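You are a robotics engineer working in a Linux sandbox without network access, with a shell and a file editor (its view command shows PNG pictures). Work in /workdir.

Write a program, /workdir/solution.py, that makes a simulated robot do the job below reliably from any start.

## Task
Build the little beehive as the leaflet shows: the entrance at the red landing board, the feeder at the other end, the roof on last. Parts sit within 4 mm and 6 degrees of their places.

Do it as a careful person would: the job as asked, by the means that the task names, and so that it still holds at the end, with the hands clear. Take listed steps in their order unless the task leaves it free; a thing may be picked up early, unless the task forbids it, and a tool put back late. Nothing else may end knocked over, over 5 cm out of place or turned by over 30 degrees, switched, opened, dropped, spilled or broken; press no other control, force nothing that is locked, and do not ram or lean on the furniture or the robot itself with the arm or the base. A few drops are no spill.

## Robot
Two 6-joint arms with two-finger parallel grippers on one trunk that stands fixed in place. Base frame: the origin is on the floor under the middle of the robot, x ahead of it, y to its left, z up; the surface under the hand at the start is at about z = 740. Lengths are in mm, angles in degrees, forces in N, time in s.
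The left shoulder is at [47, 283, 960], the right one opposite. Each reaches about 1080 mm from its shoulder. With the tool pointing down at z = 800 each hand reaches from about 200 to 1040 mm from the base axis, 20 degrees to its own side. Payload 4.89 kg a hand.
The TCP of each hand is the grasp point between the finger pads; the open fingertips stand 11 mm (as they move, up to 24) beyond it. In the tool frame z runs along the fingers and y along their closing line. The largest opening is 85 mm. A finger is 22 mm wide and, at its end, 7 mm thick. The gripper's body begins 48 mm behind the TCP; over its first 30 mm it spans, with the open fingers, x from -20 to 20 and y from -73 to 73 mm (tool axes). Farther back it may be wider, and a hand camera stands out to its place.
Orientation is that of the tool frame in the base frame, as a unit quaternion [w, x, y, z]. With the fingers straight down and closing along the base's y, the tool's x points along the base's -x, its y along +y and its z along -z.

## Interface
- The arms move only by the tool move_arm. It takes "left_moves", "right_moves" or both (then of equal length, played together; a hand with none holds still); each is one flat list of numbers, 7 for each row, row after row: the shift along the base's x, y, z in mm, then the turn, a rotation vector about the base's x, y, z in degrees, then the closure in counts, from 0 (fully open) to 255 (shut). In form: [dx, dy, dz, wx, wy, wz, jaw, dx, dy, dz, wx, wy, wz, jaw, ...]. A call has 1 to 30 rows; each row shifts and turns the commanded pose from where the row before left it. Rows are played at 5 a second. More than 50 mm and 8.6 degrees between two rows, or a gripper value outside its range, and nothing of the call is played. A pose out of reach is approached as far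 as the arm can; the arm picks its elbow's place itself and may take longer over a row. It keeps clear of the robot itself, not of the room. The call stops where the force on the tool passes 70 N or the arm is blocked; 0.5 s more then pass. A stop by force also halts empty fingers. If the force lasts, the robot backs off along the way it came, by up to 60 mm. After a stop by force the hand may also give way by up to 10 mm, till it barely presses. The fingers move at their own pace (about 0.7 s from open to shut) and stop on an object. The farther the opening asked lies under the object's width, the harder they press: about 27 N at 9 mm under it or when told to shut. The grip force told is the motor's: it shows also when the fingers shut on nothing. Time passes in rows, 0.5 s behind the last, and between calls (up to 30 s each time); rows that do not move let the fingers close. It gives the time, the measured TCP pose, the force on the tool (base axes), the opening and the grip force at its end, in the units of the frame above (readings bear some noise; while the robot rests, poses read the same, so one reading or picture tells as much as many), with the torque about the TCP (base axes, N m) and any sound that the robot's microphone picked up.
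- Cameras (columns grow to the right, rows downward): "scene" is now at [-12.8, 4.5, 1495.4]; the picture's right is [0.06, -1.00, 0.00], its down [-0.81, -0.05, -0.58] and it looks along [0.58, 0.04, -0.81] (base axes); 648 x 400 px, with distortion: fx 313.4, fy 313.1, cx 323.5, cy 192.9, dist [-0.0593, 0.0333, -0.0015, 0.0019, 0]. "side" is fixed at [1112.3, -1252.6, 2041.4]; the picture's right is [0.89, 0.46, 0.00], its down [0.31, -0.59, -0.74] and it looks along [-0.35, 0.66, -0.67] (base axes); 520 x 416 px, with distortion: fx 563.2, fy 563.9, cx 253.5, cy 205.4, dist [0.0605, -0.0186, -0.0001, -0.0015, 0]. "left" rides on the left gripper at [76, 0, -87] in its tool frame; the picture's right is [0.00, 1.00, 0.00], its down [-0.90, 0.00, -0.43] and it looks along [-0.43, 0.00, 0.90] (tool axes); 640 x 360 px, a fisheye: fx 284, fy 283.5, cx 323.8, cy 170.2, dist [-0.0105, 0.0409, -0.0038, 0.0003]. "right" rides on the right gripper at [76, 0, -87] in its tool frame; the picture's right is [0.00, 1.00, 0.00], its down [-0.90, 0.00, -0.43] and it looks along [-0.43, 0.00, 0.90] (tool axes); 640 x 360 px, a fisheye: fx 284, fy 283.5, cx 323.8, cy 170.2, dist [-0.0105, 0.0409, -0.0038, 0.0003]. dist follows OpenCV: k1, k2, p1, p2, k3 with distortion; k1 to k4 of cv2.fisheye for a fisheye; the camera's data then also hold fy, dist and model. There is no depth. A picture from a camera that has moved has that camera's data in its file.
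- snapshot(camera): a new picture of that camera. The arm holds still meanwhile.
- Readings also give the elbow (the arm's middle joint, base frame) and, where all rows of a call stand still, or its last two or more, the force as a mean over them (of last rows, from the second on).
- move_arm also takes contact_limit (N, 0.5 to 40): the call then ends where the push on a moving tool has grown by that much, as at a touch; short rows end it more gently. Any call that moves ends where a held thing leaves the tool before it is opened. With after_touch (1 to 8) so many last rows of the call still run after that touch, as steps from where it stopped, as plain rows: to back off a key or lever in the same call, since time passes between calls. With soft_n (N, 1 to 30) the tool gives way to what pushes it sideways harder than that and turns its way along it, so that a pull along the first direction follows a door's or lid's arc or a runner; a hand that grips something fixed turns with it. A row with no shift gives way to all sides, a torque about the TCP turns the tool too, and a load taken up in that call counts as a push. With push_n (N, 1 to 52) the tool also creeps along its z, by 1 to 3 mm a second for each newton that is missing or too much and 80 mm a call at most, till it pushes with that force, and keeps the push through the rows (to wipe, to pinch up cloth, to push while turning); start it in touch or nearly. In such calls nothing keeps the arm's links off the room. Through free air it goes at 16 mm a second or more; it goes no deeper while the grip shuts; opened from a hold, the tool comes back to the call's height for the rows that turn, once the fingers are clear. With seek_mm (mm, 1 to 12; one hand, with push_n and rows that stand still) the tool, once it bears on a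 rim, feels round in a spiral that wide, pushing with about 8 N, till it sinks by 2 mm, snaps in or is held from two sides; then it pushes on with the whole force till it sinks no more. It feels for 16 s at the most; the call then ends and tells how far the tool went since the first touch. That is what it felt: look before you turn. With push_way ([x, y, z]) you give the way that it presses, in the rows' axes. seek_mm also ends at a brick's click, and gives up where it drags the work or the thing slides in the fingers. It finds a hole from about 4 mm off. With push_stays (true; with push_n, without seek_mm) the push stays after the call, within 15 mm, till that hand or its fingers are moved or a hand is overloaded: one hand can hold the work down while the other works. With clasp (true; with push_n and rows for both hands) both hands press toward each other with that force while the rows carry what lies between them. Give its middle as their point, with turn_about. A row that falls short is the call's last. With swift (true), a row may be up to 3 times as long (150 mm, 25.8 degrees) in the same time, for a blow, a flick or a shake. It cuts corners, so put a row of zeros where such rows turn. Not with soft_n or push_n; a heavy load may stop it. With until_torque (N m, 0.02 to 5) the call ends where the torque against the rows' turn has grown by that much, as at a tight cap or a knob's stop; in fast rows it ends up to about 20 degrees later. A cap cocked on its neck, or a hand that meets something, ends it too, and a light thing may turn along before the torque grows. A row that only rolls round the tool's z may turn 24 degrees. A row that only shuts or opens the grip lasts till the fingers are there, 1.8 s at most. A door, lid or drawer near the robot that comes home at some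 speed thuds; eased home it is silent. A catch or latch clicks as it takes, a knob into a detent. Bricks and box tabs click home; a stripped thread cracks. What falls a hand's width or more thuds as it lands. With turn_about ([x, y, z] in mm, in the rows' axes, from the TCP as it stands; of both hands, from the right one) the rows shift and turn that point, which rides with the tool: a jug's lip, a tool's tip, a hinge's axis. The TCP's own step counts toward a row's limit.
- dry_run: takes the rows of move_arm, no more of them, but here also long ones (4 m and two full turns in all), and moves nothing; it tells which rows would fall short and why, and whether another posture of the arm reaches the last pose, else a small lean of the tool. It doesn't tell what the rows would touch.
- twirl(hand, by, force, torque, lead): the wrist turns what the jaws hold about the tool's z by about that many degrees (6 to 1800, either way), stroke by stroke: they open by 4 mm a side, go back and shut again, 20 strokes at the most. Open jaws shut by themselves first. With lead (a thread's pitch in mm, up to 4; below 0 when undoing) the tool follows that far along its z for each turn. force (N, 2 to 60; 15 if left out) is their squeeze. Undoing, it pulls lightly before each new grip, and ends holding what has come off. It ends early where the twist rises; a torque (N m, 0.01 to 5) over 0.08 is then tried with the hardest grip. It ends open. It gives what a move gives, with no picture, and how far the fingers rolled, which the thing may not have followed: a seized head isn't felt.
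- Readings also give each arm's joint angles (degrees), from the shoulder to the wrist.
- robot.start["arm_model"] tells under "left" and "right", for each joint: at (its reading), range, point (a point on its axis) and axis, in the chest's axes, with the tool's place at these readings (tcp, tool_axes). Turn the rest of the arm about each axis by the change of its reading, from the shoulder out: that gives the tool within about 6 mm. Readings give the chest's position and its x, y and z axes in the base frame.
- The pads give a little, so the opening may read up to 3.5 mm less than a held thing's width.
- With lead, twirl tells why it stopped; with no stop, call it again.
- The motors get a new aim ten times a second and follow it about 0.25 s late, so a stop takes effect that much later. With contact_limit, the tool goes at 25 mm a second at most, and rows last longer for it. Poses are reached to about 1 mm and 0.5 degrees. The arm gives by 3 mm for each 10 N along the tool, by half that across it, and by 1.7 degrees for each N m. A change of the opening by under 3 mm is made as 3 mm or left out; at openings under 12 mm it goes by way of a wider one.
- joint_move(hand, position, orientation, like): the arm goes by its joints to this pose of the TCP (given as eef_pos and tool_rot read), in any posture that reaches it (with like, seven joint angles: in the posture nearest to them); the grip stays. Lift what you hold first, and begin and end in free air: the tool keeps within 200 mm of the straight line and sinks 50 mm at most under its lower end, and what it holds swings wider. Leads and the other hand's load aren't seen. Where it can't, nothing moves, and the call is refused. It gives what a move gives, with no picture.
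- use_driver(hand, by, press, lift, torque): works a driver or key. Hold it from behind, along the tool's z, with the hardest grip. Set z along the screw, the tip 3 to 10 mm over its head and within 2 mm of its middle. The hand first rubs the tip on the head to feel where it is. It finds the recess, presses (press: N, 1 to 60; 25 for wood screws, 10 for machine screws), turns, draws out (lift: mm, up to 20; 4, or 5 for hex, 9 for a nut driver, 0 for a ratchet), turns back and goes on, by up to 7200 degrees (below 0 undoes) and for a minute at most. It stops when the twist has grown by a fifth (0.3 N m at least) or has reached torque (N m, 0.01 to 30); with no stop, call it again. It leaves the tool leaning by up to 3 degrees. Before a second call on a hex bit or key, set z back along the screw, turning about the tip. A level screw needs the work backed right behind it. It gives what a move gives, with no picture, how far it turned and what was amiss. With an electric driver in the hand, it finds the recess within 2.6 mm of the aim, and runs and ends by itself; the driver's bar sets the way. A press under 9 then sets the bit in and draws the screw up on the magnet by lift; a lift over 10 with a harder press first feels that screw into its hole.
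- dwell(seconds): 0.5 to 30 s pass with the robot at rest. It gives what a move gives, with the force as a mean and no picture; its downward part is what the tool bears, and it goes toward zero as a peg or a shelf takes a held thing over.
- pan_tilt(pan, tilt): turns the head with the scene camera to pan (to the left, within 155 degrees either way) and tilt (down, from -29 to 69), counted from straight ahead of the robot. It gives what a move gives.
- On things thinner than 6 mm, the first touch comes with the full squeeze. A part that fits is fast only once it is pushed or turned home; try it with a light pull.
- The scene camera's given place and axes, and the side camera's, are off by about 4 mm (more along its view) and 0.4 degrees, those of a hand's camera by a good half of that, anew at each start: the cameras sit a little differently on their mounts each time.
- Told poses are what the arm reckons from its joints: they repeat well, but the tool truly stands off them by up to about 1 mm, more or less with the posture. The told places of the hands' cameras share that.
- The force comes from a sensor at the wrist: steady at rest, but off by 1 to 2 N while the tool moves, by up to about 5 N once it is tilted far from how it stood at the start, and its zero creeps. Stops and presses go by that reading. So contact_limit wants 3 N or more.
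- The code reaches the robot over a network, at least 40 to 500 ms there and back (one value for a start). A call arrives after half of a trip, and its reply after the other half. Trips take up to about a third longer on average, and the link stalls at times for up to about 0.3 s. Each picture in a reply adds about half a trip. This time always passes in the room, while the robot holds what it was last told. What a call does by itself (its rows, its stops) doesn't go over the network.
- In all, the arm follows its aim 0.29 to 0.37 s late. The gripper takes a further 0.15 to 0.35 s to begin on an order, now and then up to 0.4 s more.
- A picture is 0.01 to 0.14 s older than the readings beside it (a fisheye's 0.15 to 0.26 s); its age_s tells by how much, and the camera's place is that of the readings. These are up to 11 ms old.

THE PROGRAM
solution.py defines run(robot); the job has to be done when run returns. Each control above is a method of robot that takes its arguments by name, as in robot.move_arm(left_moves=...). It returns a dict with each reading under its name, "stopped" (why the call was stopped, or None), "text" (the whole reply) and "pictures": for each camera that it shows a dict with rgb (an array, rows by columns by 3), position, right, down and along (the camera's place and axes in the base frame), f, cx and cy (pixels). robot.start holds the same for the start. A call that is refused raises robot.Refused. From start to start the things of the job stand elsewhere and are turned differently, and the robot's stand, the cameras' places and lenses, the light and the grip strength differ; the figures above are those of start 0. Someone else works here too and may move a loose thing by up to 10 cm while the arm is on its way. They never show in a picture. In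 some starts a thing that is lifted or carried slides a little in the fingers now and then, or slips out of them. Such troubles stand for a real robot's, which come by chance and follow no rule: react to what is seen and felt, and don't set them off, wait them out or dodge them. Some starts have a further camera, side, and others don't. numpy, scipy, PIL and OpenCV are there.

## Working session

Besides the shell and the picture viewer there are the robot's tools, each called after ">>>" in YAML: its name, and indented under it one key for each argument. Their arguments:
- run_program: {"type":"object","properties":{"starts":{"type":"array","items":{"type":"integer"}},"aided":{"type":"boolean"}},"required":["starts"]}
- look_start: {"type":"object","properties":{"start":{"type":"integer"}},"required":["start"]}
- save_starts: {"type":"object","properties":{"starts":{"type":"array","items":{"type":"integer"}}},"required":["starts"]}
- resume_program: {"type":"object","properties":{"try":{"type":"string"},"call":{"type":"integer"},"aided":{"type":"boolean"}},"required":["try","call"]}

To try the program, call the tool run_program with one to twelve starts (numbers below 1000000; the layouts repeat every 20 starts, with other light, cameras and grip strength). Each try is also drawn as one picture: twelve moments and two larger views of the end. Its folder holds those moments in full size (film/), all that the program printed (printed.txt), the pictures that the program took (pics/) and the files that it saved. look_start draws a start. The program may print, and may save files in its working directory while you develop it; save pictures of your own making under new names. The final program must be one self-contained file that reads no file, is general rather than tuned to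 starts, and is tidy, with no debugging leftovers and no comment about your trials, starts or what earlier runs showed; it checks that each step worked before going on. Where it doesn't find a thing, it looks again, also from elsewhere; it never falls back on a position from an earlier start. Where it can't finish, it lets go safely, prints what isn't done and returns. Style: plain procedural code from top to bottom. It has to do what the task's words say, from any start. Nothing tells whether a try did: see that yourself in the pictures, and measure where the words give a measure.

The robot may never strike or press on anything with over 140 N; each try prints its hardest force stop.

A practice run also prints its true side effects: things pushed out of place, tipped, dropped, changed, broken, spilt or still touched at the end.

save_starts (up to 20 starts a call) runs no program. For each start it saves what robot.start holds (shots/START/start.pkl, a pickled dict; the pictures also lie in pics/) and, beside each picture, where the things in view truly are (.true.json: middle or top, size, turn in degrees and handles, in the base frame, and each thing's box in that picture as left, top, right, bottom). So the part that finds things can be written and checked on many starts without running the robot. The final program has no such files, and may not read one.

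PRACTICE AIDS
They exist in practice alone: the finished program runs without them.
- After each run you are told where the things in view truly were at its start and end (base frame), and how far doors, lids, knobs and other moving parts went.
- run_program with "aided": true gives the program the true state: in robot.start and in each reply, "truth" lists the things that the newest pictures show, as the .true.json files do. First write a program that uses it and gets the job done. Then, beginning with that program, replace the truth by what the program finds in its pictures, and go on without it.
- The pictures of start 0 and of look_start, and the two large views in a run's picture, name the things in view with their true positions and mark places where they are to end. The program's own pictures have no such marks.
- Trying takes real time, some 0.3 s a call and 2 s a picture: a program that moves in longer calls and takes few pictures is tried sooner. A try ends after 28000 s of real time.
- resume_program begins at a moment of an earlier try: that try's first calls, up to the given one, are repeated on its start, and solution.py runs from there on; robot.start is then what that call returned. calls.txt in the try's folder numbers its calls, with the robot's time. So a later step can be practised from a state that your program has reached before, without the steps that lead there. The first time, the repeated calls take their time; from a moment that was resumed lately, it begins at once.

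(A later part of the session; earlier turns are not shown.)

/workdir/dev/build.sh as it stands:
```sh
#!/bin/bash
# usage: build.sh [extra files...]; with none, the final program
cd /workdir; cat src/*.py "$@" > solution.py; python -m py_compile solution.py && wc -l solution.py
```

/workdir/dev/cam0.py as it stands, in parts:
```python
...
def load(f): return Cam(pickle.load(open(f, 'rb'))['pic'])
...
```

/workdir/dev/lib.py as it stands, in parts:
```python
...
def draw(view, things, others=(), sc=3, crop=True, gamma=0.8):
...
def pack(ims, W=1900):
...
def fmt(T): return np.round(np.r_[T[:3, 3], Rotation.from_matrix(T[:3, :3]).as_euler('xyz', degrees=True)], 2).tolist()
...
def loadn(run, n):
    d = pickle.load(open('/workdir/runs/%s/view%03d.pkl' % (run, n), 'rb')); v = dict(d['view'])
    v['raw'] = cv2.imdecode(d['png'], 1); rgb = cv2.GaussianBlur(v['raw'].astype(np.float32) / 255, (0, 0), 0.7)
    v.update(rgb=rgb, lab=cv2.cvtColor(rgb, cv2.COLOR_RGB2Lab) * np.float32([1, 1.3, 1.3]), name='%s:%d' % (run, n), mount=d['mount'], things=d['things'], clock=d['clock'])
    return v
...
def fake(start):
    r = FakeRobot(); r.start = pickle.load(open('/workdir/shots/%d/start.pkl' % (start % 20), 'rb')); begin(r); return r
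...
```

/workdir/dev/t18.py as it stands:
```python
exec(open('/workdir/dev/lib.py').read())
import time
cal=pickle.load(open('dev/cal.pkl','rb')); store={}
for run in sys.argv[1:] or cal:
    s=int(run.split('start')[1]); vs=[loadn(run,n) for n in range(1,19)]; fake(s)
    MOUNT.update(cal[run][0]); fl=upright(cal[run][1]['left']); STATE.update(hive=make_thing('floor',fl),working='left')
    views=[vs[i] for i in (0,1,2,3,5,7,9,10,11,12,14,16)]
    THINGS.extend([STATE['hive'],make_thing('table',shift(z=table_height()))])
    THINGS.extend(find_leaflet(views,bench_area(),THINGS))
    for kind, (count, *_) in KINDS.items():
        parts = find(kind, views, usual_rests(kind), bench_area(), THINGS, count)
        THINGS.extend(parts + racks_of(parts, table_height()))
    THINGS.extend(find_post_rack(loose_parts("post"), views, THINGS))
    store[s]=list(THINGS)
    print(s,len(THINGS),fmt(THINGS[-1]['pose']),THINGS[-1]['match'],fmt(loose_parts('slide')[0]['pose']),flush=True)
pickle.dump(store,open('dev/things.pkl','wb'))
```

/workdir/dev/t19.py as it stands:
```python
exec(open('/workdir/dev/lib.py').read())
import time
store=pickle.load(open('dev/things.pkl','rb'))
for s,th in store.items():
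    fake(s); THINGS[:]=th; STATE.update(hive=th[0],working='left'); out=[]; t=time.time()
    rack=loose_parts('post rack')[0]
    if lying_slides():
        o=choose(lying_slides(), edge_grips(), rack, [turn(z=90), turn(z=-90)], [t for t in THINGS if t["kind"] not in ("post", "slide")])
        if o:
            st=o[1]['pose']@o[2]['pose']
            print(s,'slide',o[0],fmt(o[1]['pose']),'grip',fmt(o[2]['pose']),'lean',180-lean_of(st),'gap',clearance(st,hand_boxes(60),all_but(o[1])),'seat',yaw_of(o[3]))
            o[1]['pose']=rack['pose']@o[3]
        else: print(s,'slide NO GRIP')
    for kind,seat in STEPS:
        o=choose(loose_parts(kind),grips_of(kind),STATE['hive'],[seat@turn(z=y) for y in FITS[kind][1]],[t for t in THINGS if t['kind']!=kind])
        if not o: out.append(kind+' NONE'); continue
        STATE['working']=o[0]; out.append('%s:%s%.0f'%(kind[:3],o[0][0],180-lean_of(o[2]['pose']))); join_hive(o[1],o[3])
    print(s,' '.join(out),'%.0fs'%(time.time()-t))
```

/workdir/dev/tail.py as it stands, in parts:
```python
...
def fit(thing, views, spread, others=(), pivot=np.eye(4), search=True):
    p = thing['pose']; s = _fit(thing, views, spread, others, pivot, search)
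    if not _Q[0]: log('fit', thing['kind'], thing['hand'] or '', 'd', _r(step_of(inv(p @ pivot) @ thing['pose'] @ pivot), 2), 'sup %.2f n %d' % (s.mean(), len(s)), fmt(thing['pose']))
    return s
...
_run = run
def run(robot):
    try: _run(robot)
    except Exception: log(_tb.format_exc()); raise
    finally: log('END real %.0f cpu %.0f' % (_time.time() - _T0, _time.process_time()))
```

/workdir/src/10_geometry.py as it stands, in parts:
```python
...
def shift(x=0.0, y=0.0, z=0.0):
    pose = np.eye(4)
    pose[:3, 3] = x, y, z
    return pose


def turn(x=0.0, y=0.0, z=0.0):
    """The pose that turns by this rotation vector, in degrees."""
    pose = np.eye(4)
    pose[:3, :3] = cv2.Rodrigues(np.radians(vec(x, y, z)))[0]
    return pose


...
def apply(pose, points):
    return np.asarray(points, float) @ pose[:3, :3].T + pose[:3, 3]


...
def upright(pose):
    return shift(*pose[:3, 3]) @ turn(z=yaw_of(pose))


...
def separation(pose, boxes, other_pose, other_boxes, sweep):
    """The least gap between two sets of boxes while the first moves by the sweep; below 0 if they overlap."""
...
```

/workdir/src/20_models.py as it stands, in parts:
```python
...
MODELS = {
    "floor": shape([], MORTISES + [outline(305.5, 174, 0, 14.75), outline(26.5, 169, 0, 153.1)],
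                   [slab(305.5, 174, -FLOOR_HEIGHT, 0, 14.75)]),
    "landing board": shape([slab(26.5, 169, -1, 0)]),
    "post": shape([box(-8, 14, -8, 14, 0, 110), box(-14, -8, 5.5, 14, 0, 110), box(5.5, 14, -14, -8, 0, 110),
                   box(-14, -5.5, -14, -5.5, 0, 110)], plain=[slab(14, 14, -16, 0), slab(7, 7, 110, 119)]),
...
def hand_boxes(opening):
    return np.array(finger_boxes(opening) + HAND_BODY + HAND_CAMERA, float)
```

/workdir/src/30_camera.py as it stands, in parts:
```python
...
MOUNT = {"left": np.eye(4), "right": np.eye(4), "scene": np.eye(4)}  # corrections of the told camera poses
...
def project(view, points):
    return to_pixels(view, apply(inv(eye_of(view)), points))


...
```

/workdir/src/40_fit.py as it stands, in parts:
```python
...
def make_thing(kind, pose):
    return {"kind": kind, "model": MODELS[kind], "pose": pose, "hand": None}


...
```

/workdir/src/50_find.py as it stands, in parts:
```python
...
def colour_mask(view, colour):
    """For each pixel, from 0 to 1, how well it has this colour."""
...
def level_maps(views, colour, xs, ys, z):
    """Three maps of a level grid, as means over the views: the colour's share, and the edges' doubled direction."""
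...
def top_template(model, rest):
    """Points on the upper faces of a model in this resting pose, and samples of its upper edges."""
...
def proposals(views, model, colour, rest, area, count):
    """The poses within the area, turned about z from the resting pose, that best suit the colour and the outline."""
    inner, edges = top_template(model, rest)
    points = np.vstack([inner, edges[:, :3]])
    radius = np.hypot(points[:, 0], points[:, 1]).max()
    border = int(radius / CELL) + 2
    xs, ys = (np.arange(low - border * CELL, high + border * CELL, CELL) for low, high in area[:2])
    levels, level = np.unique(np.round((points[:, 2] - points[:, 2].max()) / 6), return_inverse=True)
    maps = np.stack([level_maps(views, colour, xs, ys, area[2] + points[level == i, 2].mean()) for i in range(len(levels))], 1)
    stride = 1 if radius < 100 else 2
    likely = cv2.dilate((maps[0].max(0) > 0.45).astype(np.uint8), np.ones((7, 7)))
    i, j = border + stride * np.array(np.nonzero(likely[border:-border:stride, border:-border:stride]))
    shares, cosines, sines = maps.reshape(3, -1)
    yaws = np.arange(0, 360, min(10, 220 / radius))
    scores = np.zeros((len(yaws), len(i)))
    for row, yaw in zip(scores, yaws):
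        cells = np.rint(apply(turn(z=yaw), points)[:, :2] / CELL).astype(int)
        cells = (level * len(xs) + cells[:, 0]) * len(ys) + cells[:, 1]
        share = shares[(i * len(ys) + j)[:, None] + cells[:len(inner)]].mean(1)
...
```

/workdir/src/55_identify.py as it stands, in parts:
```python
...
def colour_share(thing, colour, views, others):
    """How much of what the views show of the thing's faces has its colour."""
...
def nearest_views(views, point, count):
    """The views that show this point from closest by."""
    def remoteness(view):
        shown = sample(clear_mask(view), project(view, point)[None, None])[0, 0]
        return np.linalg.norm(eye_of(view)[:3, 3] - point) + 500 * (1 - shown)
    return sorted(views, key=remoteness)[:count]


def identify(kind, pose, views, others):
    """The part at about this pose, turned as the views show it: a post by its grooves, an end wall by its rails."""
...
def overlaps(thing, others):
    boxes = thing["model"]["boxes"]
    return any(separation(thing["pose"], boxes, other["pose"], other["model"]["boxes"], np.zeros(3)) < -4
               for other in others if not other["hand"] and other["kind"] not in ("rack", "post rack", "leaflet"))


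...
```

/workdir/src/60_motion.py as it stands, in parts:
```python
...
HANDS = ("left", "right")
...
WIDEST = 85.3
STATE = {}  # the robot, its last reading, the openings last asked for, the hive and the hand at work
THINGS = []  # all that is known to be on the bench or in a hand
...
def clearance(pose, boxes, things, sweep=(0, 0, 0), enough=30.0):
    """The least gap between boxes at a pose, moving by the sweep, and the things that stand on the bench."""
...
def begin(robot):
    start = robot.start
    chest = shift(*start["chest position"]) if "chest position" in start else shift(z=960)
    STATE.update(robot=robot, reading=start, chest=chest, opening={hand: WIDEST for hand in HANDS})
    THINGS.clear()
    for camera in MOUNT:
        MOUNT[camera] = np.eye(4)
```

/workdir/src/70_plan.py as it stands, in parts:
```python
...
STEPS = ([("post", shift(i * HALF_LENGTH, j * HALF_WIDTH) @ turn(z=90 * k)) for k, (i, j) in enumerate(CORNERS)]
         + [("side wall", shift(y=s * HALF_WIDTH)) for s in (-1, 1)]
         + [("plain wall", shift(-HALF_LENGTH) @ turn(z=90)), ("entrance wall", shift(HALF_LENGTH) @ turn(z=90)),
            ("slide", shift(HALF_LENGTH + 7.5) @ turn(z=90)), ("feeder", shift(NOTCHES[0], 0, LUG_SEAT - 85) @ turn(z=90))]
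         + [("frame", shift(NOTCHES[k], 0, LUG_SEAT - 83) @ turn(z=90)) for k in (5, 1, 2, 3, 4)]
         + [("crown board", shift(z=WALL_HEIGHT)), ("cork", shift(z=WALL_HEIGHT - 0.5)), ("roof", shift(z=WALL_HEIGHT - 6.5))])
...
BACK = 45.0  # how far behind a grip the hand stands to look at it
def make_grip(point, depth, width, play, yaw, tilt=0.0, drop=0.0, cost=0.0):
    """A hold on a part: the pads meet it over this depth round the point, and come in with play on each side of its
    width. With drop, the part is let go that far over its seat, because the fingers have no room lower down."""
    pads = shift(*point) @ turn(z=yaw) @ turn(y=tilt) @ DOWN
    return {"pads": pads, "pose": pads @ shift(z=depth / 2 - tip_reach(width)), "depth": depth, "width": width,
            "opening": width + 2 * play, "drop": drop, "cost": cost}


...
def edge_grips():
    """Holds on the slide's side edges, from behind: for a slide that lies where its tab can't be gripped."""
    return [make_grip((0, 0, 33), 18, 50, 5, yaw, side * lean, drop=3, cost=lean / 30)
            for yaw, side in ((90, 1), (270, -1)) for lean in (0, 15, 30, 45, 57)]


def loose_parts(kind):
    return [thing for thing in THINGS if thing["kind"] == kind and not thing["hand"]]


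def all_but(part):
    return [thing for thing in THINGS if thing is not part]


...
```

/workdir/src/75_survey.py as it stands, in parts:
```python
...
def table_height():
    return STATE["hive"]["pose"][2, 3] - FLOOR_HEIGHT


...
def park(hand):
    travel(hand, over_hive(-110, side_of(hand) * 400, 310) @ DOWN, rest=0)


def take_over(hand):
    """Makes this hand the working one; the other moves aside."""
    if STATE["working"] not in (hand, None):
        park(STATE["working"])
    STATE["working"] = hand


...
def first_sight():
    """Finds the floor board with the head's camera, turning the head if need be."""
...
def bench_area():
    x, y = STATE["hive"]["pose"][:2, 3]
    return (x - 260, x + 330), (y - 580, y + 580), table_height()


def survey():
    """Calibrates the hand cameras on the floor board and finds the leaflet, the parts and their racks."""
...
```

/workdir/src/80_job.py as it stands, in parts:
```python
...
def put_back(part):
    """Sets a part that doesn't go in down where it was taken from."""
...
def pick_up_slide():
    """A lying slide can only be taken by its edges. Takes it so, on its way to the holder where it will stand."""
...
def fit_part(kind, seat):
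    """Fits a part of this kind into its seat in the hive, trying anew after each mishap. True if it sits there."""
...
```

View /workdir/start0/pics/000_scene.png

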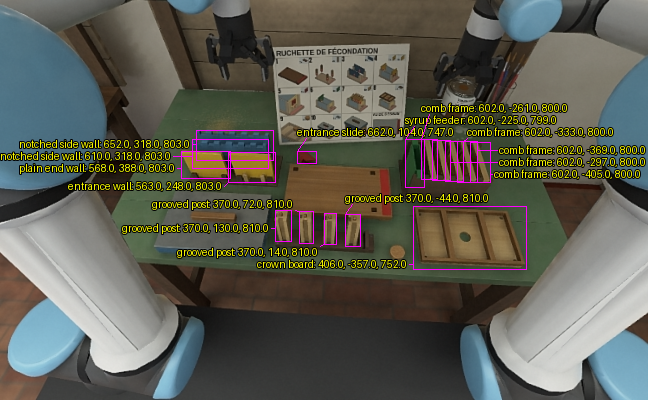

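```bash
cd /workdir; cat > dev/t21.py <<'E'
exec(open('/workdir/dev/lib.py').read())
store=pickle.load(open('dev/things.pkl','rb'))
for s,th in store.items():
    print(s,' '.join('%s%.2f'%(t['kind'][:4],t['match']) for t in th if 'match' in t))
cal=pickle.load(open('dev/cal.pkl','rb')); print(list(cal))
run='007_start2'; s=2; vs=[loadn(run,n) for n in range(1,19)]; fake(s)
MOUNT.update(cal[run][0]); fl=upright(cal[run][1]['left']); STATE.update(hive=make_thing('floor',fl),working='left')
views=[vs[i] for i in (0,1,2,3,5,7,9,10,11,12,14,16)]
th=[t for t in store[2] if t['kind']!='roof']
for sc,pose in proposals(views,MODELS['roof'],'grey',shift(),bench_area(),7):
    t=identify('roof',pose,nearest_views(views,pose[:3,3],5),th)
    print(sc,fmt(t['pose']),t['match'],overlaps(t,th),[ (o['kind'],round(separation(t['pose'],t['model']['boxes'],o['pose'],o['model']['boxes'],np.zeros(3)),1)) for o in th if o['kind']=='leaflet'])
E
python dev/t21.py
```

```text
1 leaf0.39 post0.59 post0.58 post0.58 post0.56 side0.48 side0.47 plai0.55 entr0.61 fram0.69 fram0.69 fram0.66 fram0.66 fram0.61 feed0.58 crow0.66 roof0.65 cork0.62 slid0.54 post0.49
14 leaf0.30 post0.50 post0.49 post0.48 post0.47 side0.40 side0.37 plai0.50 entr0.51 fram0.63 fram0.63 fram0.60 fram0.60 fram0.57 feed0.46 crow0.60 roof0.54 cork0.56 slid0.51 post0.42
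2 leaf0.49 post0.61 post0.58 post0.58 post0.55 side0.48 side0.46 plai0.57 entr0.55 fram0.69 fram0.69 fram0.67 fram0.65 fram0.60 feed0.42 crow0.64 roof0.36 cork0.61 slid0.65 post0.47
0 leaf0.49 post0.46 post0.44 post0.42 post0.42 side0.36 side0.34 plai0.51 entr0.47 fram0.52 fram0.52 fram0.52 fram0.52 fram0.50 feed0.42 crow0.50 roof0.54 cork0.54 slid0.53 post0.38
9 leaf0.32 post0.52 post0.52 post0.49 post0.49 side0.34 side0.31 plai0.53 entr0.49 fram0.55 fram0.55 fram0.54 fram0.53 fram0.52 feed0.45 crow0.54 roof0.56 cork0.58 slid0.56 post0.41
11 leaf0.46 post0.56 post0.54 post0.53 post0.50 side0.38 side0.36 plai0.58 entr0.53 fram0.61 fram0.60 fram0.59 fram0.58 fram0.56 feed0.45 crow0.57 roof0.59 cork0.59 slid0.52 post0.47
12 leaf0.49 post0.53 post0.51 post0.50 post0.46 side0.40 side0.37 plai0.56 entr0.49 fram0.56 fram0.56 fram0.56 fram0.54 fram0.52 feed0.44 crow0.53 roof0.57 cork0.56 slid0.59 post0.43
19 leaf0.30 post0.55 post0.54 post0.53 post0.53 side0.41 side0.40 plai0.55 entr0.53 fram0.66 fram0.66 fram0.64 fram0.64 fram0.58 feed0.43 crow0.61 roof0.41 cork0.59 slid0.56 post0.47
8 leaf0.57 post0.61 post0.60 post0.58 post0.56 side0.43 side0.39 plai0.58 entr0.56 fram0.69 fram0.69 fram0.67 fram0.65 fram0.63 feed0.53 crow0.63 roof0.63 cork0.61 slid0.59 post0.50
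7 leaf0.31 post0.54 post0.53 post0.52 post0.51 side0.42 side0.36 plai0.59 entr0.55 fram0.64 fram0.64 fram0.63 fram0.61 fram0.59 feed0.48 crow0.62 roof0.60 cork0.56 slid0.57 post0.48
['007_start1', '007_start14', '007_start2', '008_start0', '008_start9', '008_start11', '008_start12', '008_start19', '008_start8', '008_start7']
0.25125366264385196 [336.71, 258.81, 739.19, 0.04, 0.06, -91.55] 0.31342316618983745 False [('leaflet', np.float64(293.9))]
0.1267863355402197 [798.02, -157.68, 737.2, -0.14, 0.05, 90.81] 0.3641967020385082 False [('leaflet', np.float64(-27.8))]
0.11623657252237914 [439.22, 243.11, 739.66, -0.04, 0.13, -104.46] 0.10922875265086063 True [('leaflet', np.float64(212.1))]
0.10096705635918357 [688.57, -145.67, 739.44, -0.07, -0.1, 91.47] 0.17865051586935785 True [('leaflet', np.float64(-33.5))]
0.09260346578144626 [387.55, -632.43, 738.85, 0.04, 0.1, -179.99] 0.1521762065781398 True [('leaflet', np.float64(230.8))]
0.09194639074002192 [796.22, -0.08, 735.58, -0.17, 0.3, 90.88] 0.2634382132960762 True [('leaflet', np.float64(-26.6))]
0.08561425282329735 [387.86, 434.38, 739.37, -0.21, -0.0, 0.08] 0.11417537956319035 False [('leaflet', np.float64(239.0))]
```

```bash
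cd /workdir; cat >> dev/t21.py <<'E'
sc,pose=proposals(views,MODELS['roof'],'grey',shift(),bench_area(),7)[0]
nv=nearest_views(views,pose[:3,3],5)
t=identify('roof',pose,nv,th)
print(colour_share(t,'grey',nv,th), fit(t,nv,(1,1,1,.1,.1,1),th).mean())
ims=[draw(v,[t],th,sc=1,crop=False) for v in nv[:3]]+[cv2.cvtColor((colour_mask(v,'grey')*255).astype(np.uint8)[::-1,::-1],cv2.COLOR_GRAY2BGR) for v in nv[:3]]
cv2.imwrite('v/a.png',pack(ims,1930))
v=nv[0]; p=project(v,apply(t['pose'],[[0,50,36],[0,-50,36],[100,50,36],[-100,-50,36]])).astype(int); print(cv2.cvtColor(v['rgb'],cv2.COLOR_RGB2HSV)[p[:,1].clip(0,359),p[:,0].clip(0,639)])
E
python dev/t21.py | tail -5
```

```text
0.8863699382246889 0.31313704778657636
[[38.36  0.15  0.6 ]
 [43.16  0.1   0.84]
 [40.15  0.13  0.73]
 [43.71  0.1   0.85]]
```

View /workdir/v/a.png

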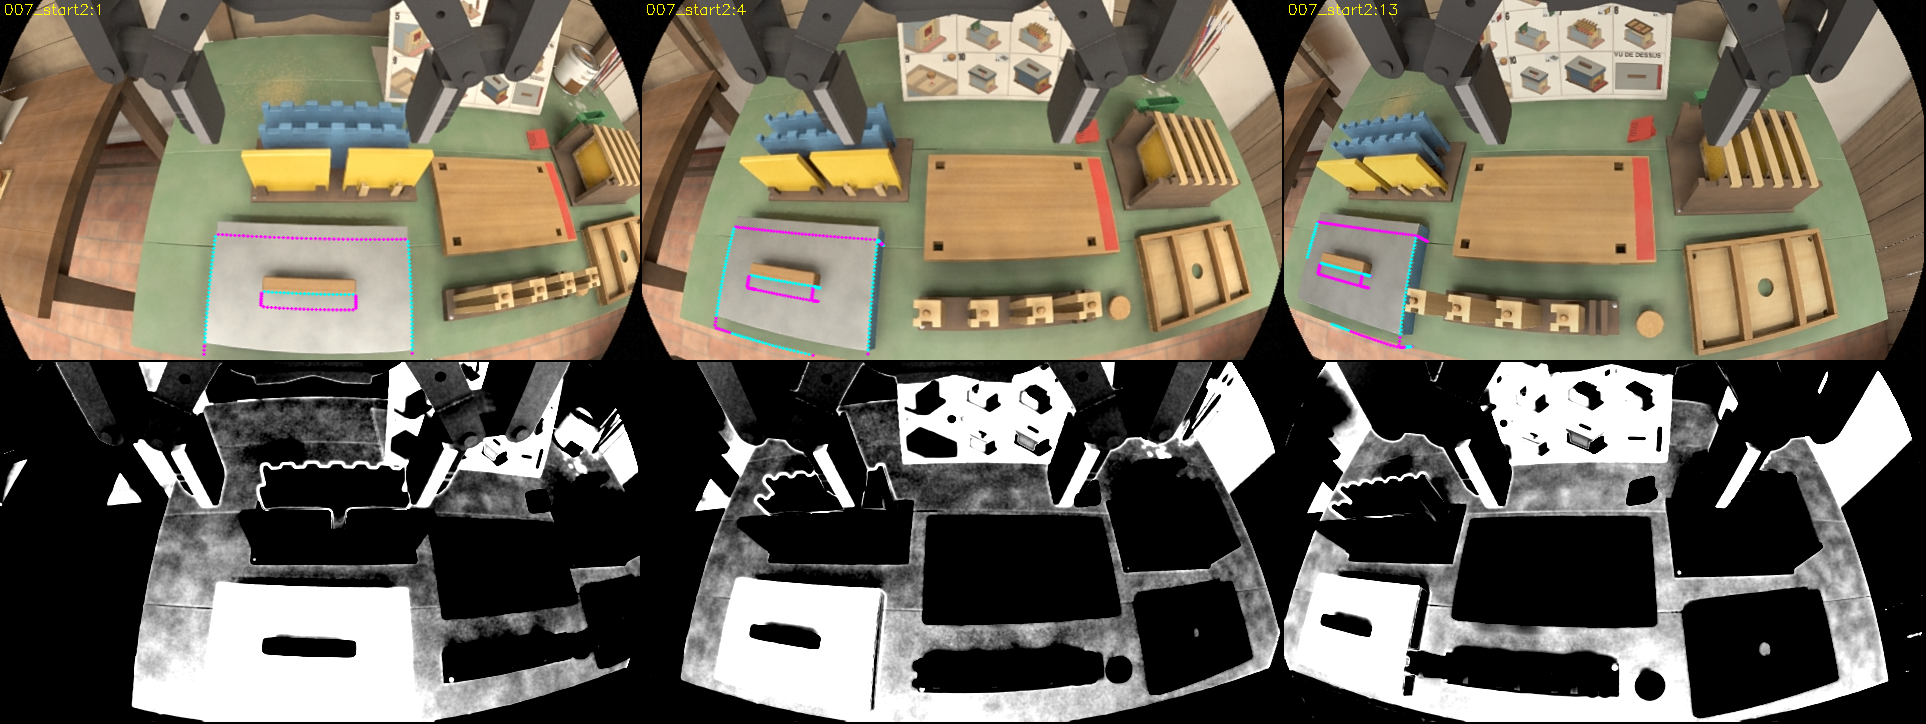

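```bash
cd /workdir; cat > dev/t22.py <<'E'
exec(open('/workdir/dev/lib.py').read())
cal=pickle.load(open('dev/cal.pkl','rb'))
run='007_start2'; s=2; vs=[loadn(run,n) for n in range(1,19)]; fake(s)
MOUNT.update(cal[run][0]); fl=upright(cal[run][1]['left']); STATE.update(hive=make_thing('floor',fl),working='left')
views=[vs[i] for i in (0,1,2,3,5,7,9,10,11,12,14,16)]
xs=np.arange(200,520,2.5); ys=np.arange(50,480,2.5)
ims=[]
for z in (36.5,58.5):
    m=level_maps(views,'grey',xs,ys,table_height()+z)
    for k in (m[0],0.5+m[1]): ims.append(cv2.resize(cv2.cvtColor((np.clip(k,0,1)*255).astype(np.uint8)[::-1,::-1],cv2.COLOR_GRAY2BGR),None,fx=4,fy=4,interpolation=0))
cv2.imwrite('v/a.png',pack(ims,1400))
inner,edges=top_template(MODELS['roof'],np.eye(4)); print(edges.round(1)[np.argsort(edges[:,2])][::3])
import json; print([ (t['name'],t.get('middle',t.get('top'))) for t in json.load(open(glob.glob('shots/2/pics/*scene.true.json')[0])) ] if 0 else open(glob.glob('shots/2/pics/*left.true.json')[0]).read()[:600])
E
python dev/t22.py
```

```text
[[ 140.8   14.8   36.5    0.     1.     0. ]
 [-130.    89.8   36.5    1.     0.     0. ]
 [ 136.5   89.8   36.5    1.     0.     0. ]
 [  84.5   89.8   36.5    1.     0.     0. ]
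 [ -26.    89.8   36.5    1.     0.     0. ]
 [  39.   -89.8   36.5    1.     0.     0. ]
 [ 140.8  -20.7   36.5    0.     1.     0. ]
 [ -91.   -89.8   36.5    1.     0.     0. ]
 [-140.8   79.9   36.5    0.     1.     0. ]
 [ -32.5   89.8   36.5    1.     0.     0. ]
 [ 140.8  -56.2   36.5    0.     1.     0. ]
 [-130.   -89.8   36.5    1.     0.     0. ]
 [ 140.8   26.6   36.5    0.     1.     0. ]
 [ -13.    89.8   36.5    1.     0.     0. ]
 [   6.5   89.8   36.5    1.     0.     0. ]
 [ 140.8  -85.8   36.5    0.     1.     0. ]
 [-140.8    8.9   36.5    0.     1.     0. ]
 [  32.5  -89.8   36.5    1.     0.     0. ]
 [ -25.7   10.    58.5    1.     0.     0. ]
 [  60.    -7.9   58.5    0.     1.     0. ]
 [ -60.    -1.1   58.5    0.     1.     0. ]
 [  60.     1.1   58.5    0.     1.     0. ]
 [  41.    10.    58.5    1.     0.     0. ]
 [  15.4  -10.    58.5    1.     0.     0. ]
 [  30.8   10.    58.5    1.     0.     0. ]
 [  15.4   10.    58.5    1.     0.     0. ]
 [  41.   -10.    58.5    1.     0.     0. ]]
{"time_s": 0.0, "things": [{"name": "grooved post", "centre": [320.0, 30.0, 810.0], "size": [28.0, 28.0, 135.0], "yaw": -90.0, "tilt": 0, "foot_top_z": [742.0, 877.0], "box": [205, -165, 284, -95]}, {"name": "grooved post", "centre": [320.0, -28.0, 810.0], "size": [28.0, 28.0, 135.0], "yaw": -90.0, "tilt": 0, "foot_top_z": [742.0, 877.0], "box": [140, -161, 247, -78]}, {"name": "grooved post", "centre": [320.0, -86.0, 810.0], "size": [28.0, 28.0, 135.0], "yaw": -90.0, "tilt": 0, "foot_top_z": [742.0, 877.0], "box": [87, -155, 212, -59]}, {"name": "grooved post", "centre": [320.0, -144.0, 810.0
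```

View /workdir/v/a.png

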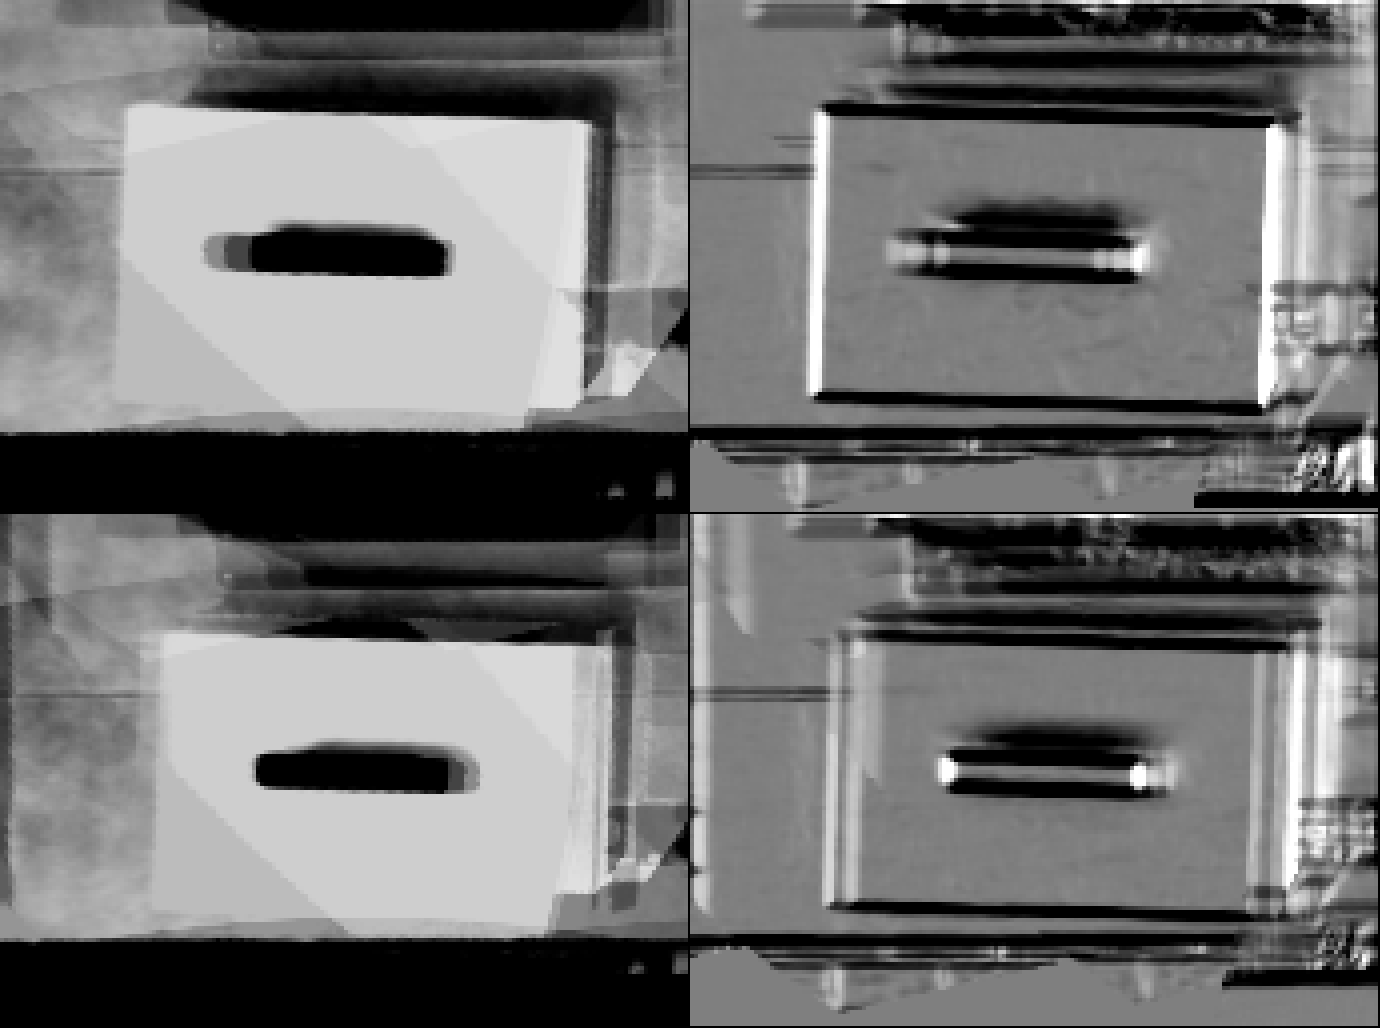

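```bash
cd /workdir; python - <<'E'
import re
p='src/50_find.py'; s=open(p).read()
s=s.replace('''    stride = 1 if radius < 100 else 2
    likely = cv2.dilate((maps[0].max(0) > 0.45).astype(np.uint8), np.ones((7, 7)))''','''    stride, margin = (1, 7) if radius < 100 else (2, 21)
    likely = cv2.dilate((maps[0].max(0) > 0.45).astype(np.uint8), np.ones((margin, margin)))''')
open(p,'w').write(s)
p='src/55_identify.py'; s=open(p).read()
s=s.replace('''    return any(separation(thing["pose"], boxes, other["pose"], other["model"]["boxes"], np.zeros(3)) < -4
               for other in others if not other["hand"] and other["kind"] not in ("rack", "post rack", "leaflet"))''','''    return any(separation(thing["pose"], boxes, other["pose"], other["model"]["boxes"], np.zeros(3))
               < (-12 if other["kind"] == "leaflet" else -4)
               for other in others if not other["hand"] and other["kind"] not in ("rack", "post rack"))''')
open(p,'w').write(s)
E
time python dev/t18.py; python dev/t21.py | head -10
```

```text
1 31 [370.03, -126.98, 756.91, 0.0, -0.0, -89.75] 0.48706256552538896 [418.59, -97.86, 739.67, 20.43, 0.19, -88.62]
14 31 [469.94, -77.78, 756.63, 0.0, -0.0, -89.88] 0.4166025026969864 [494.66, -35.43, 740.12, 57.58, -0.32, 89.95]
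2 31 [320.56, -176.79, 757.49, 0.0, -0.0, -89.96] 0.47458790247759425 [640.16, -231.29, 741.22, 57.13, -2.3, -10.34]
0 31 [370.42, -77.03, 756.38, 0.0, 0.0, -89.98] 0.3825373693107379 [679.59, 88.23, 739.3, 55.91, 2.12, -134.35]
9 31 [470.06, -76.54, 756.26, 0.0, 0.0, -89.99] 0.4086703792738892 [484.42, 183.73, 740.83, 58.13, -0.05, 144.09]
11 31 [270.7, 23.2, 757.42, 0.0, -0.0, -89.99] 0.4701661852477413 [593.1, 104.96, 740.08, 55.26, 3.58, -178.12]
12 31 [270.93, -77.05, 756.7, 0.0, 0.0, -89.98] 0.4261217512246486 [589.84, -60.94, 739.39, 54.91, -1.31, -82.39]
19 31 [369.18, -77.21, 757.64, 0.0, -0.0, -90.05] 0.47453237975739754 [369.49, -77.16, 758.11, 1.29, -0.28, -0.19]
8 31 [269.61, -76.89, 757.66, 0.0, -0.0, -90.15] 0.5020098835378157 [269.8, -77.21, 758.49, 1.16, 0.0, 0.04]
7 31 [320.76, -176.98, 757.08, 0.0, 0.0, -90.03] 0.4826476817222454 [321.24, -176.41, 757.32, 2.1, -0.97, 0.21]
1 leaf0.39 post0.59 post0.58 post0.58 post0.56 side0.48 side0.47 plai0.55 entr0.61 fram0.69 fram0.69 fram0.66 fram0.66 fram0.61 feed0.58 crow0.66 roof0.65 cork0.62 slid0.54 post0.49
14 leaf0.30 post0.50 post0.49 post0.48 post0.47 side0.40 side0.37 plai0.50 entr0.51 fram0.63 fram0.63 fram0.60 fram0.60 fram0.57 feed0.46 crow0.60 roof0.54 cork0.56 slid0.51 post0.42
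2 leaf0.49 post0.61 post0.58 post0.58 post0.55 side0.48 side0.46 plai0.57 entr0.55 fram0.69 fram0.69 fram0.67 fram0.65 fram0.60 feed0.42 crow0.64 roof0.66 cork0.61 slid0.65 post0.47
0 leaf0.49 post0.46 post0.44 post0.42 post0.42 side0.36 side0.34 plai0.51 entr0.47 fram0.52 fram0.52 fram0.52 fram0.52 fram0.50 feed0.42 crow0.50 roof0.54 cork0.54 slid0.53 post0.38
9 leaf0.32 post0.52 post0.52 post0.49 post0.49 side0.34 side0.31 plai0.53 entr0.49 fram0.55 fram0.55 fram0.54 fram0.53 fram0.52 feed0.45 crow0.54 roof0.56 cork0.58 slid0.56 post0.41
11 leaf0.46 post0.56 post0.54 post0.53 post0.50 side0.38 side0.36 plai0.58 entr0.53 fram0.61 fram0.60 fram0.59 fram0.58 fram0.56 feed0.45 crow0.57 roof0.59 cork0.59 slid0.52 post0.47
12 leaf0.49 post0.53 post0.51 post0.50 post0.46 side0.40 side0.37 plai0.56 entr0.49 fram0.56 fram0.56 fram0.56 fram0.54 fram0.52 feed0.44 crow0.53 roof0.57 cork0.56 slid0.59 post0.43
19 leaf0.30 post0.55 post0.54 post0.53 post0.53 side0.41 side0.40 plai0.55 entr0.53 fram0.66 fram0.66 fram0.64 fram0.64 fram0.58 feed0.43 crow0.61 roof0.59 cork0.59 slid0.56 post0.47
8 leaf0.57 post0.61 post0.60 post0.58 post0.56 side0.43 side0.39 plai0.58 entr0.56 fram0.69 fram0.69 fram0.67 fram0.65 fram0.63 feed0.53 crow0.63 roof0.63 cork0.61 slid0.59 post0.50
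7 leaf0.31 post0.54 post0.53 post0.52 post0.51 side0.42 side0.36 plai0.59 entr0.55 fram0.64 fram0.64 fram0.63 fram0.61 fram0.59 feed0.48 crow0.62 roof0.60 cork0.56 slid0.57 post0.48
real	3m19.032s
user	5m15.602s
sys	0m3.280s
```

```bash
cd /workdir; cat > dev/t23.py <<'E'
exec(open('/workdir/dev/lib.py').read())
import itertools
store=pickle.load(open('dev/things.pkl','rb')); ims=[]
def gap(p,op,obs):
    b=hand_boxes(op); return min(clearance(p,b,obs,-BACK*p[:3,2]),clearance(p,b,obs,(0,0,200)))
res={}
for s in (0,2,1,14,11,12,9):
    th=store[s]; fake(s); THINGS[:]=th; STATE.update(hive=th[0],working='left')
    sl=loose_parts('slide')[0]; rack=loose_parts('post rack')[0]; obs=[t for t in THINGS if t["kind"] not in ("post", "slide")]
    for z,depth,lean,yaw in itertools.product((24,33,39),(12,18),(0,15,30,45,57,70),(90,270)):
        g=make_grip((0,0,z),depth,50,3,yaw,(1 if yaw==90 else -1)*lean,drop=3)
        p=sl['pose']@g['pose']
        a=gap(p,g['opening'],all_but(sl)); b=max(gap(rack['pose']@turn(z=y)@shift(z=3)@g['pose'],54.5,obs) for y in (90,-90))
        res.setdefault((z,depth,lean,yaw),[]).append((a,b))
for k,v in res.items():
    if max(min(x) for x in v[:3])>0.5: print(k,' '.join('%5.1f/%4.1f'%x for x in v))
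E
python dev/t23.py
```

```text
(24, 12, 45, 90)   3.2/ 3.2 -20.8/ 3.2  -1.1/ 3.2  -6.2/ 3.2   4.7/ 3.2   6.4/ 3.2   7.3/ 3.2
(24, 12, 45, 270)   3.2/ 3.2 -18.9/ 3.2   4.8/ 3.2 -16.2/ 3.2   4.7/ 3.2   6.4/ 3.2  -7.4/ 3.2
(24, 12, 57, 90)   5.2/ 3.2  -3.3/ 3.2   5.1/ 3.2 -20.2/ 3.2   6.3/ 3.2   7.8/ 3.2  -0.3/ 3.2
(24, 12, 57, 270)   5.2/ 3.2  -0.4/-3.7   5.1/ 0.1  -7.6/-4.2   6.3/-2.0   7.8/-4.3 -16.2/-4.3
(24, 12, 70, 90)   4.6/ 2.6   6.0/ 3.2   6.0/ 3.2 -25.2/ 3.2   4.0/ 3.2   5.5/ 2.6 -17.2/ 2.6
(24, 18, 45, 90)   2.2/ 3.2 -21.0/ 3.2  -4.1/ 3.2  -6.8/ 3.2   1.8/ 3.2   3.5/ 3.2   4.4/ 3.2
(24, 18, 45, 270)   2.2/ 3.2 -20.4/ 3.2   3.5/ 3.2 -16.2/ 3.2   1.8/ 3.2   3.5/ 3.2  -8.0/ 3.2
(24, 18, 57, 90)   3.9/ 3.2  -6.3/ 3.2   3.4/ 3.2 -20.2/ 3.2   3.3/ 3.2   4.8/ 3.2  -0.4/ 3.2
(24, 18, 57, 270)   3.9/ 3.2  -0.4/-3.7   3.4/ 0.1  -7.8/-4.2   3.3/-2.0   4.8/-6.0 -16.3/-6.0
(24, 18, 70, 90)   1.7/ 1.6   3.1/ 3.2   3.8/ 3.2 -25.2/ 3.2   1.1/ 3.2   2.6/ 1.6 -17.2/ 1.6
(33, 12, 45, 90)  -1.4/ 4.6 -19.5/ 4.6   1.8/ 4.6   1.4/ 4.6   9.8/ 4.6  11.6/ 4.6  12.1/ 4.6
(33, 12, 45, 270)  -1.4/ 4.6 -14.0/ 4.6   1.8/ 4.6 -11.6/ 4.6   9.8/ 4.6  11.6/ 4.6  -0.2/ 4.6
(33, 12, 57, 90)  -0.2/ 4.1   1.2/ 4.1   2.1/ 4.1 -17.7/ 4.1  11.4/ 4.1  13.0/ 4.1   5.9/ 4.1
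(33, 12, 57, 270)  -0.2/ 4.1  -0.4/ 4.1   2.1/ 4.1 -10.0/ 4.1  11.4/ 4.1  13.0/ 4.1 -16.2/ 4.1
(33, 12, 70, 90)   0.3/ 3.9  10.9/ 3.9   2.9/ 3.9 -19.3/ 3.9   9.1/ 3.9  10.7/ 3.9  -8.8/ 3.9
(33, 18, 45, 90)  -1.4/ 3.2 -19.5/ 3.3   0.5/ 3.3   0.8/ 3.3   6.9/ 3.3   8.6/ 3.2   9.1/ 3.2
(33, 18, 45, 270)  -1.4/ 3.2 -16.9/ 3.2   0.5/ 3.3 -14.3/ 3.3   6.9/ 3.3   8.6/ 3.2  -0.4/ 3.3
(33, 18, 70, 90)  -0.1/ 3.2   8.0/ 3.3   0.7/ 3.3 -19.9/ 3.3   6.2/ 3.3   7.8/ 3.3  -8.8/ 3.3
(39, 12, 57, 90)  -2.1/10.0   3.4/10.0   1.5/10.0 -12.6/10.0  14.8/10.0  16.5/10.0  10.5/10.0
(39, 12, 57, 270)  -2.1/10.0   2.9/10.0   1.5/10.0 -15.0/10.0  14.8/10.0  16.5/10.0 -15.2/10.0
(39, 12, 70, 90)  -0.7/ 9.9  14.1/ 9.9   3.5/ 9.9 -18.2/ 9.9  12.5/ 9.9  14.2/ 9.9  -4.4/ 9.9
(39, 18, 70, 90)  -3.6/ 8.9  11.2/ 8.9   0.5/ 8.9 -18.9/ 8.9   9.6/ 8.9  11.3/ 8.9  -4.4/ 8.9
```

```bash
cd /workdir; python - <<'E'
p='src/70_plan.py'; s=open(p).read()
s=s.replace('''    return [make_grip((0, 0, 33), 18, 50, 5, yaw, side * lean, drop=3, cost=lean / 30)
            for yaw, side in ((90, 1), (270, -1)) for lean in (0, 15, 30, 45, 57)]''','''    return [make_grip((0, 0, height), 13, 50, 3.5, yaw, side * lean, drop, cost=lean / 30 + drop / 10)
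            for height, drop in ((33, 3), (24, 9)) for yaw, side in ((90, 1), (270, -1))
            for lean in (0, 15, 30, 45, 57, 70)]''')
open(p,'w').write(s)
p='src/80_job.py'; s=open(p).read()
s=s[:s.index('def run(robot):')]+'''def build_hive():
    """Works through the leaflet's steps. Gives those that are left undone."""
    STATE["hive"] = first_sight()
    if not STATE["hive"]:
        return STEPS
    THINGS.append(STATE["hive"])
    survey()
    pick_up_slide()
    done = 0
    while done < len(STEPS) and fit_part(*STEPS[done]):
        done += 1
    for part in [thing for thing in THINGS if thing["hand"]]:
        take_over(part["hand"])
        put_back(part)
    park(STATE["working"])
    return STEPS[done:]


def run(robot):
    begin(robot)
    left = build_hive()
    print("Not fitted: " + ", ".join(kind for kind, _ in left) if left else "The hive is built.")
'''
open(p,'w').write(s)
p='src/60_motion.py'; s=open(p).read()
s=s.replace('''opening={hand: WIDEST for hand in HANDS})''','''working=None, opening={hand: WIDEST for hand in HANDS})''')
open(p,'w').write(s)
E
time python dev/t19.py; dev/build.sh dev/tail.py
```

```text
1 slide right [418.59, -97.86, 739.67, 20.43, 0.19, -88.62] grip [0.0, 12.34, 32.01, -180.0, -57.0, -90.0] lean 36.56821707289359 gap 5.399208601731214 seat -90.0
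1 pos:r0 pos:r0 pos:r0 pos:r0 sid:l0 sid:l0 pla:l0 ent:l0 sli:r14 fee:r0 fra:r0 fra:r0 fra:r0 fra:r0 fra:r0 cro:r0 cor:r0 roo:l0 2s
14 slide left [494.66, -35.43, 740.12, 57.58, -0.32, 89.95] grip [0.0, 3.81, 47.21, 180.0, 15.0, 90.0] lean 42.58388539061215 gap 3.8692784125863966 seat 90.0
14 pos:l0 pos:l0 pos:l0 pos:l0 sid:l0 sid:l0 pla:l0 ent:l0 sli:r14 fee:r0 fra:r0 fra:r0 fra:r0 fra:r0 fra:r0 cro:r0 cor:r0 roo:l0 2s
2 slide right [640.16, -231.29, 741.22, 57.13, -2.3, -10.34] grip [0.0, 13.82, 38.03, -180.0, -70.0, -90.0] lean 13.073148352005887 gap 11.176067881808262 seat -90.0
2 pos:r0 pos:r0 pos:r0 pos:r0 sid:l0 sid:l0 pla:l0 ent:l0 sli:r14 fee:r0 fra:r0 fra:r0 fra:r0 fra:r0 fra:r0 cro:r0 cor:r0 roo:l0 2s
0 slide left [679.59, 88.23, 739.3, 55.91, 2.12, -134.35] grip [0.0, 12.34, 32.01, -180.0, -57.0, -90.0] lean 2.382973897634514 gap 3.839131791013884 seat -90.0
0 pos:l0 pos:l0 pos:l0 pos:l0 sid:l0 sid:l0 pla:l0 ent:l0 sli:l14 fee:r0 fra:r0 fra:r0 fra:r0 fra:r0 fra:r0 cro:r0 cor:r0 roo:l0 2s
9 slide left [484.42, 183.73, 740.83, 58.13, -0.05, 144.09] grip [0.0, 7.36, 45.74, 180.0, 30.0, 90.0] lean 28.134247454196128 gap 10.143004782108736 seat 90.0
9 pos:l0 pos:l0 pos:l0 pos:l0 sid:l0 sid:l0 pla:l0 ent:l0 sli:r14 fee:r0 fra:r0 fra:r0 fra:r0 fra:r0 fra:r0 cro:r0 cor:r0 roo:l0 2s
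11 slide left [593.1, 104.96, 740.08, 55.26, 3.58, -178.12] grip [0.0, 3.81, 47.21, -180.0, -15.0, -90.0] lean 40.395681207585596 gap 5.883633228709236 seat -90.0
11 pos:l0 pos:l0 pos:l0 pos:l0 sid:l0 sid:l0 pla:l0 ent:l0 sli:l14 fee:l0 fra:r0 fra:r0 fra:r0 fra:r0 fra:r0 cro:r0 cor:r0 roo:l0 2s
12 slide left [589.84, -60.94, 739.39, 54.91, -1.31, -82.39] grip [0.0, 7.36, 45.74, -180.0, -30.0, -90.0] lean 24.9397093714891 gap 9.51625351866884 seat -90.0
12 pos:l0 pos:l0 pos:l0 pos:l0 sid:l0 sid:l0 pla:l0 ent:l0 sli:l14 fee:r0 fra:r0 fra:r0 fra:r0 fra:r0 fra:r0 cro:r0 cor:r0 roo:l0 2s
19 pos:l0 pos:l0 pos:l0 pos:l0 sid:l0 sid:l0 pla:l0 ent:l0 sli:r14 fee:r0 fra:r0 fra:r0 fra:r0 fra:r0 fra:r0 cro:r0 cor:r0 roo:l0 2s
8 pos:l0 pos:l0 pos:l0 pos:l0 sid:l0 sid:l0 pla:l0 ent:l0 sli:r14 fee:r0 fra:r0 fra:r0 fra:r0 fra:r0 fra:r0 cro:r0 cor:r0 roo:l0 2s
7 pos:r0 pos:r0 pos:r0 pos:r0 sid:l0 sid:l0 pla:l0 ent:l0 sli:r14 fee:r0 fra:r0 fra:r0 fra:r0 fra:r0 fra:r0 cro:r0 cor:r0 roo:l0 2s
1364 solution.py
real	0m20.025s
user	0m20.117s
sys	0m0.084s
```

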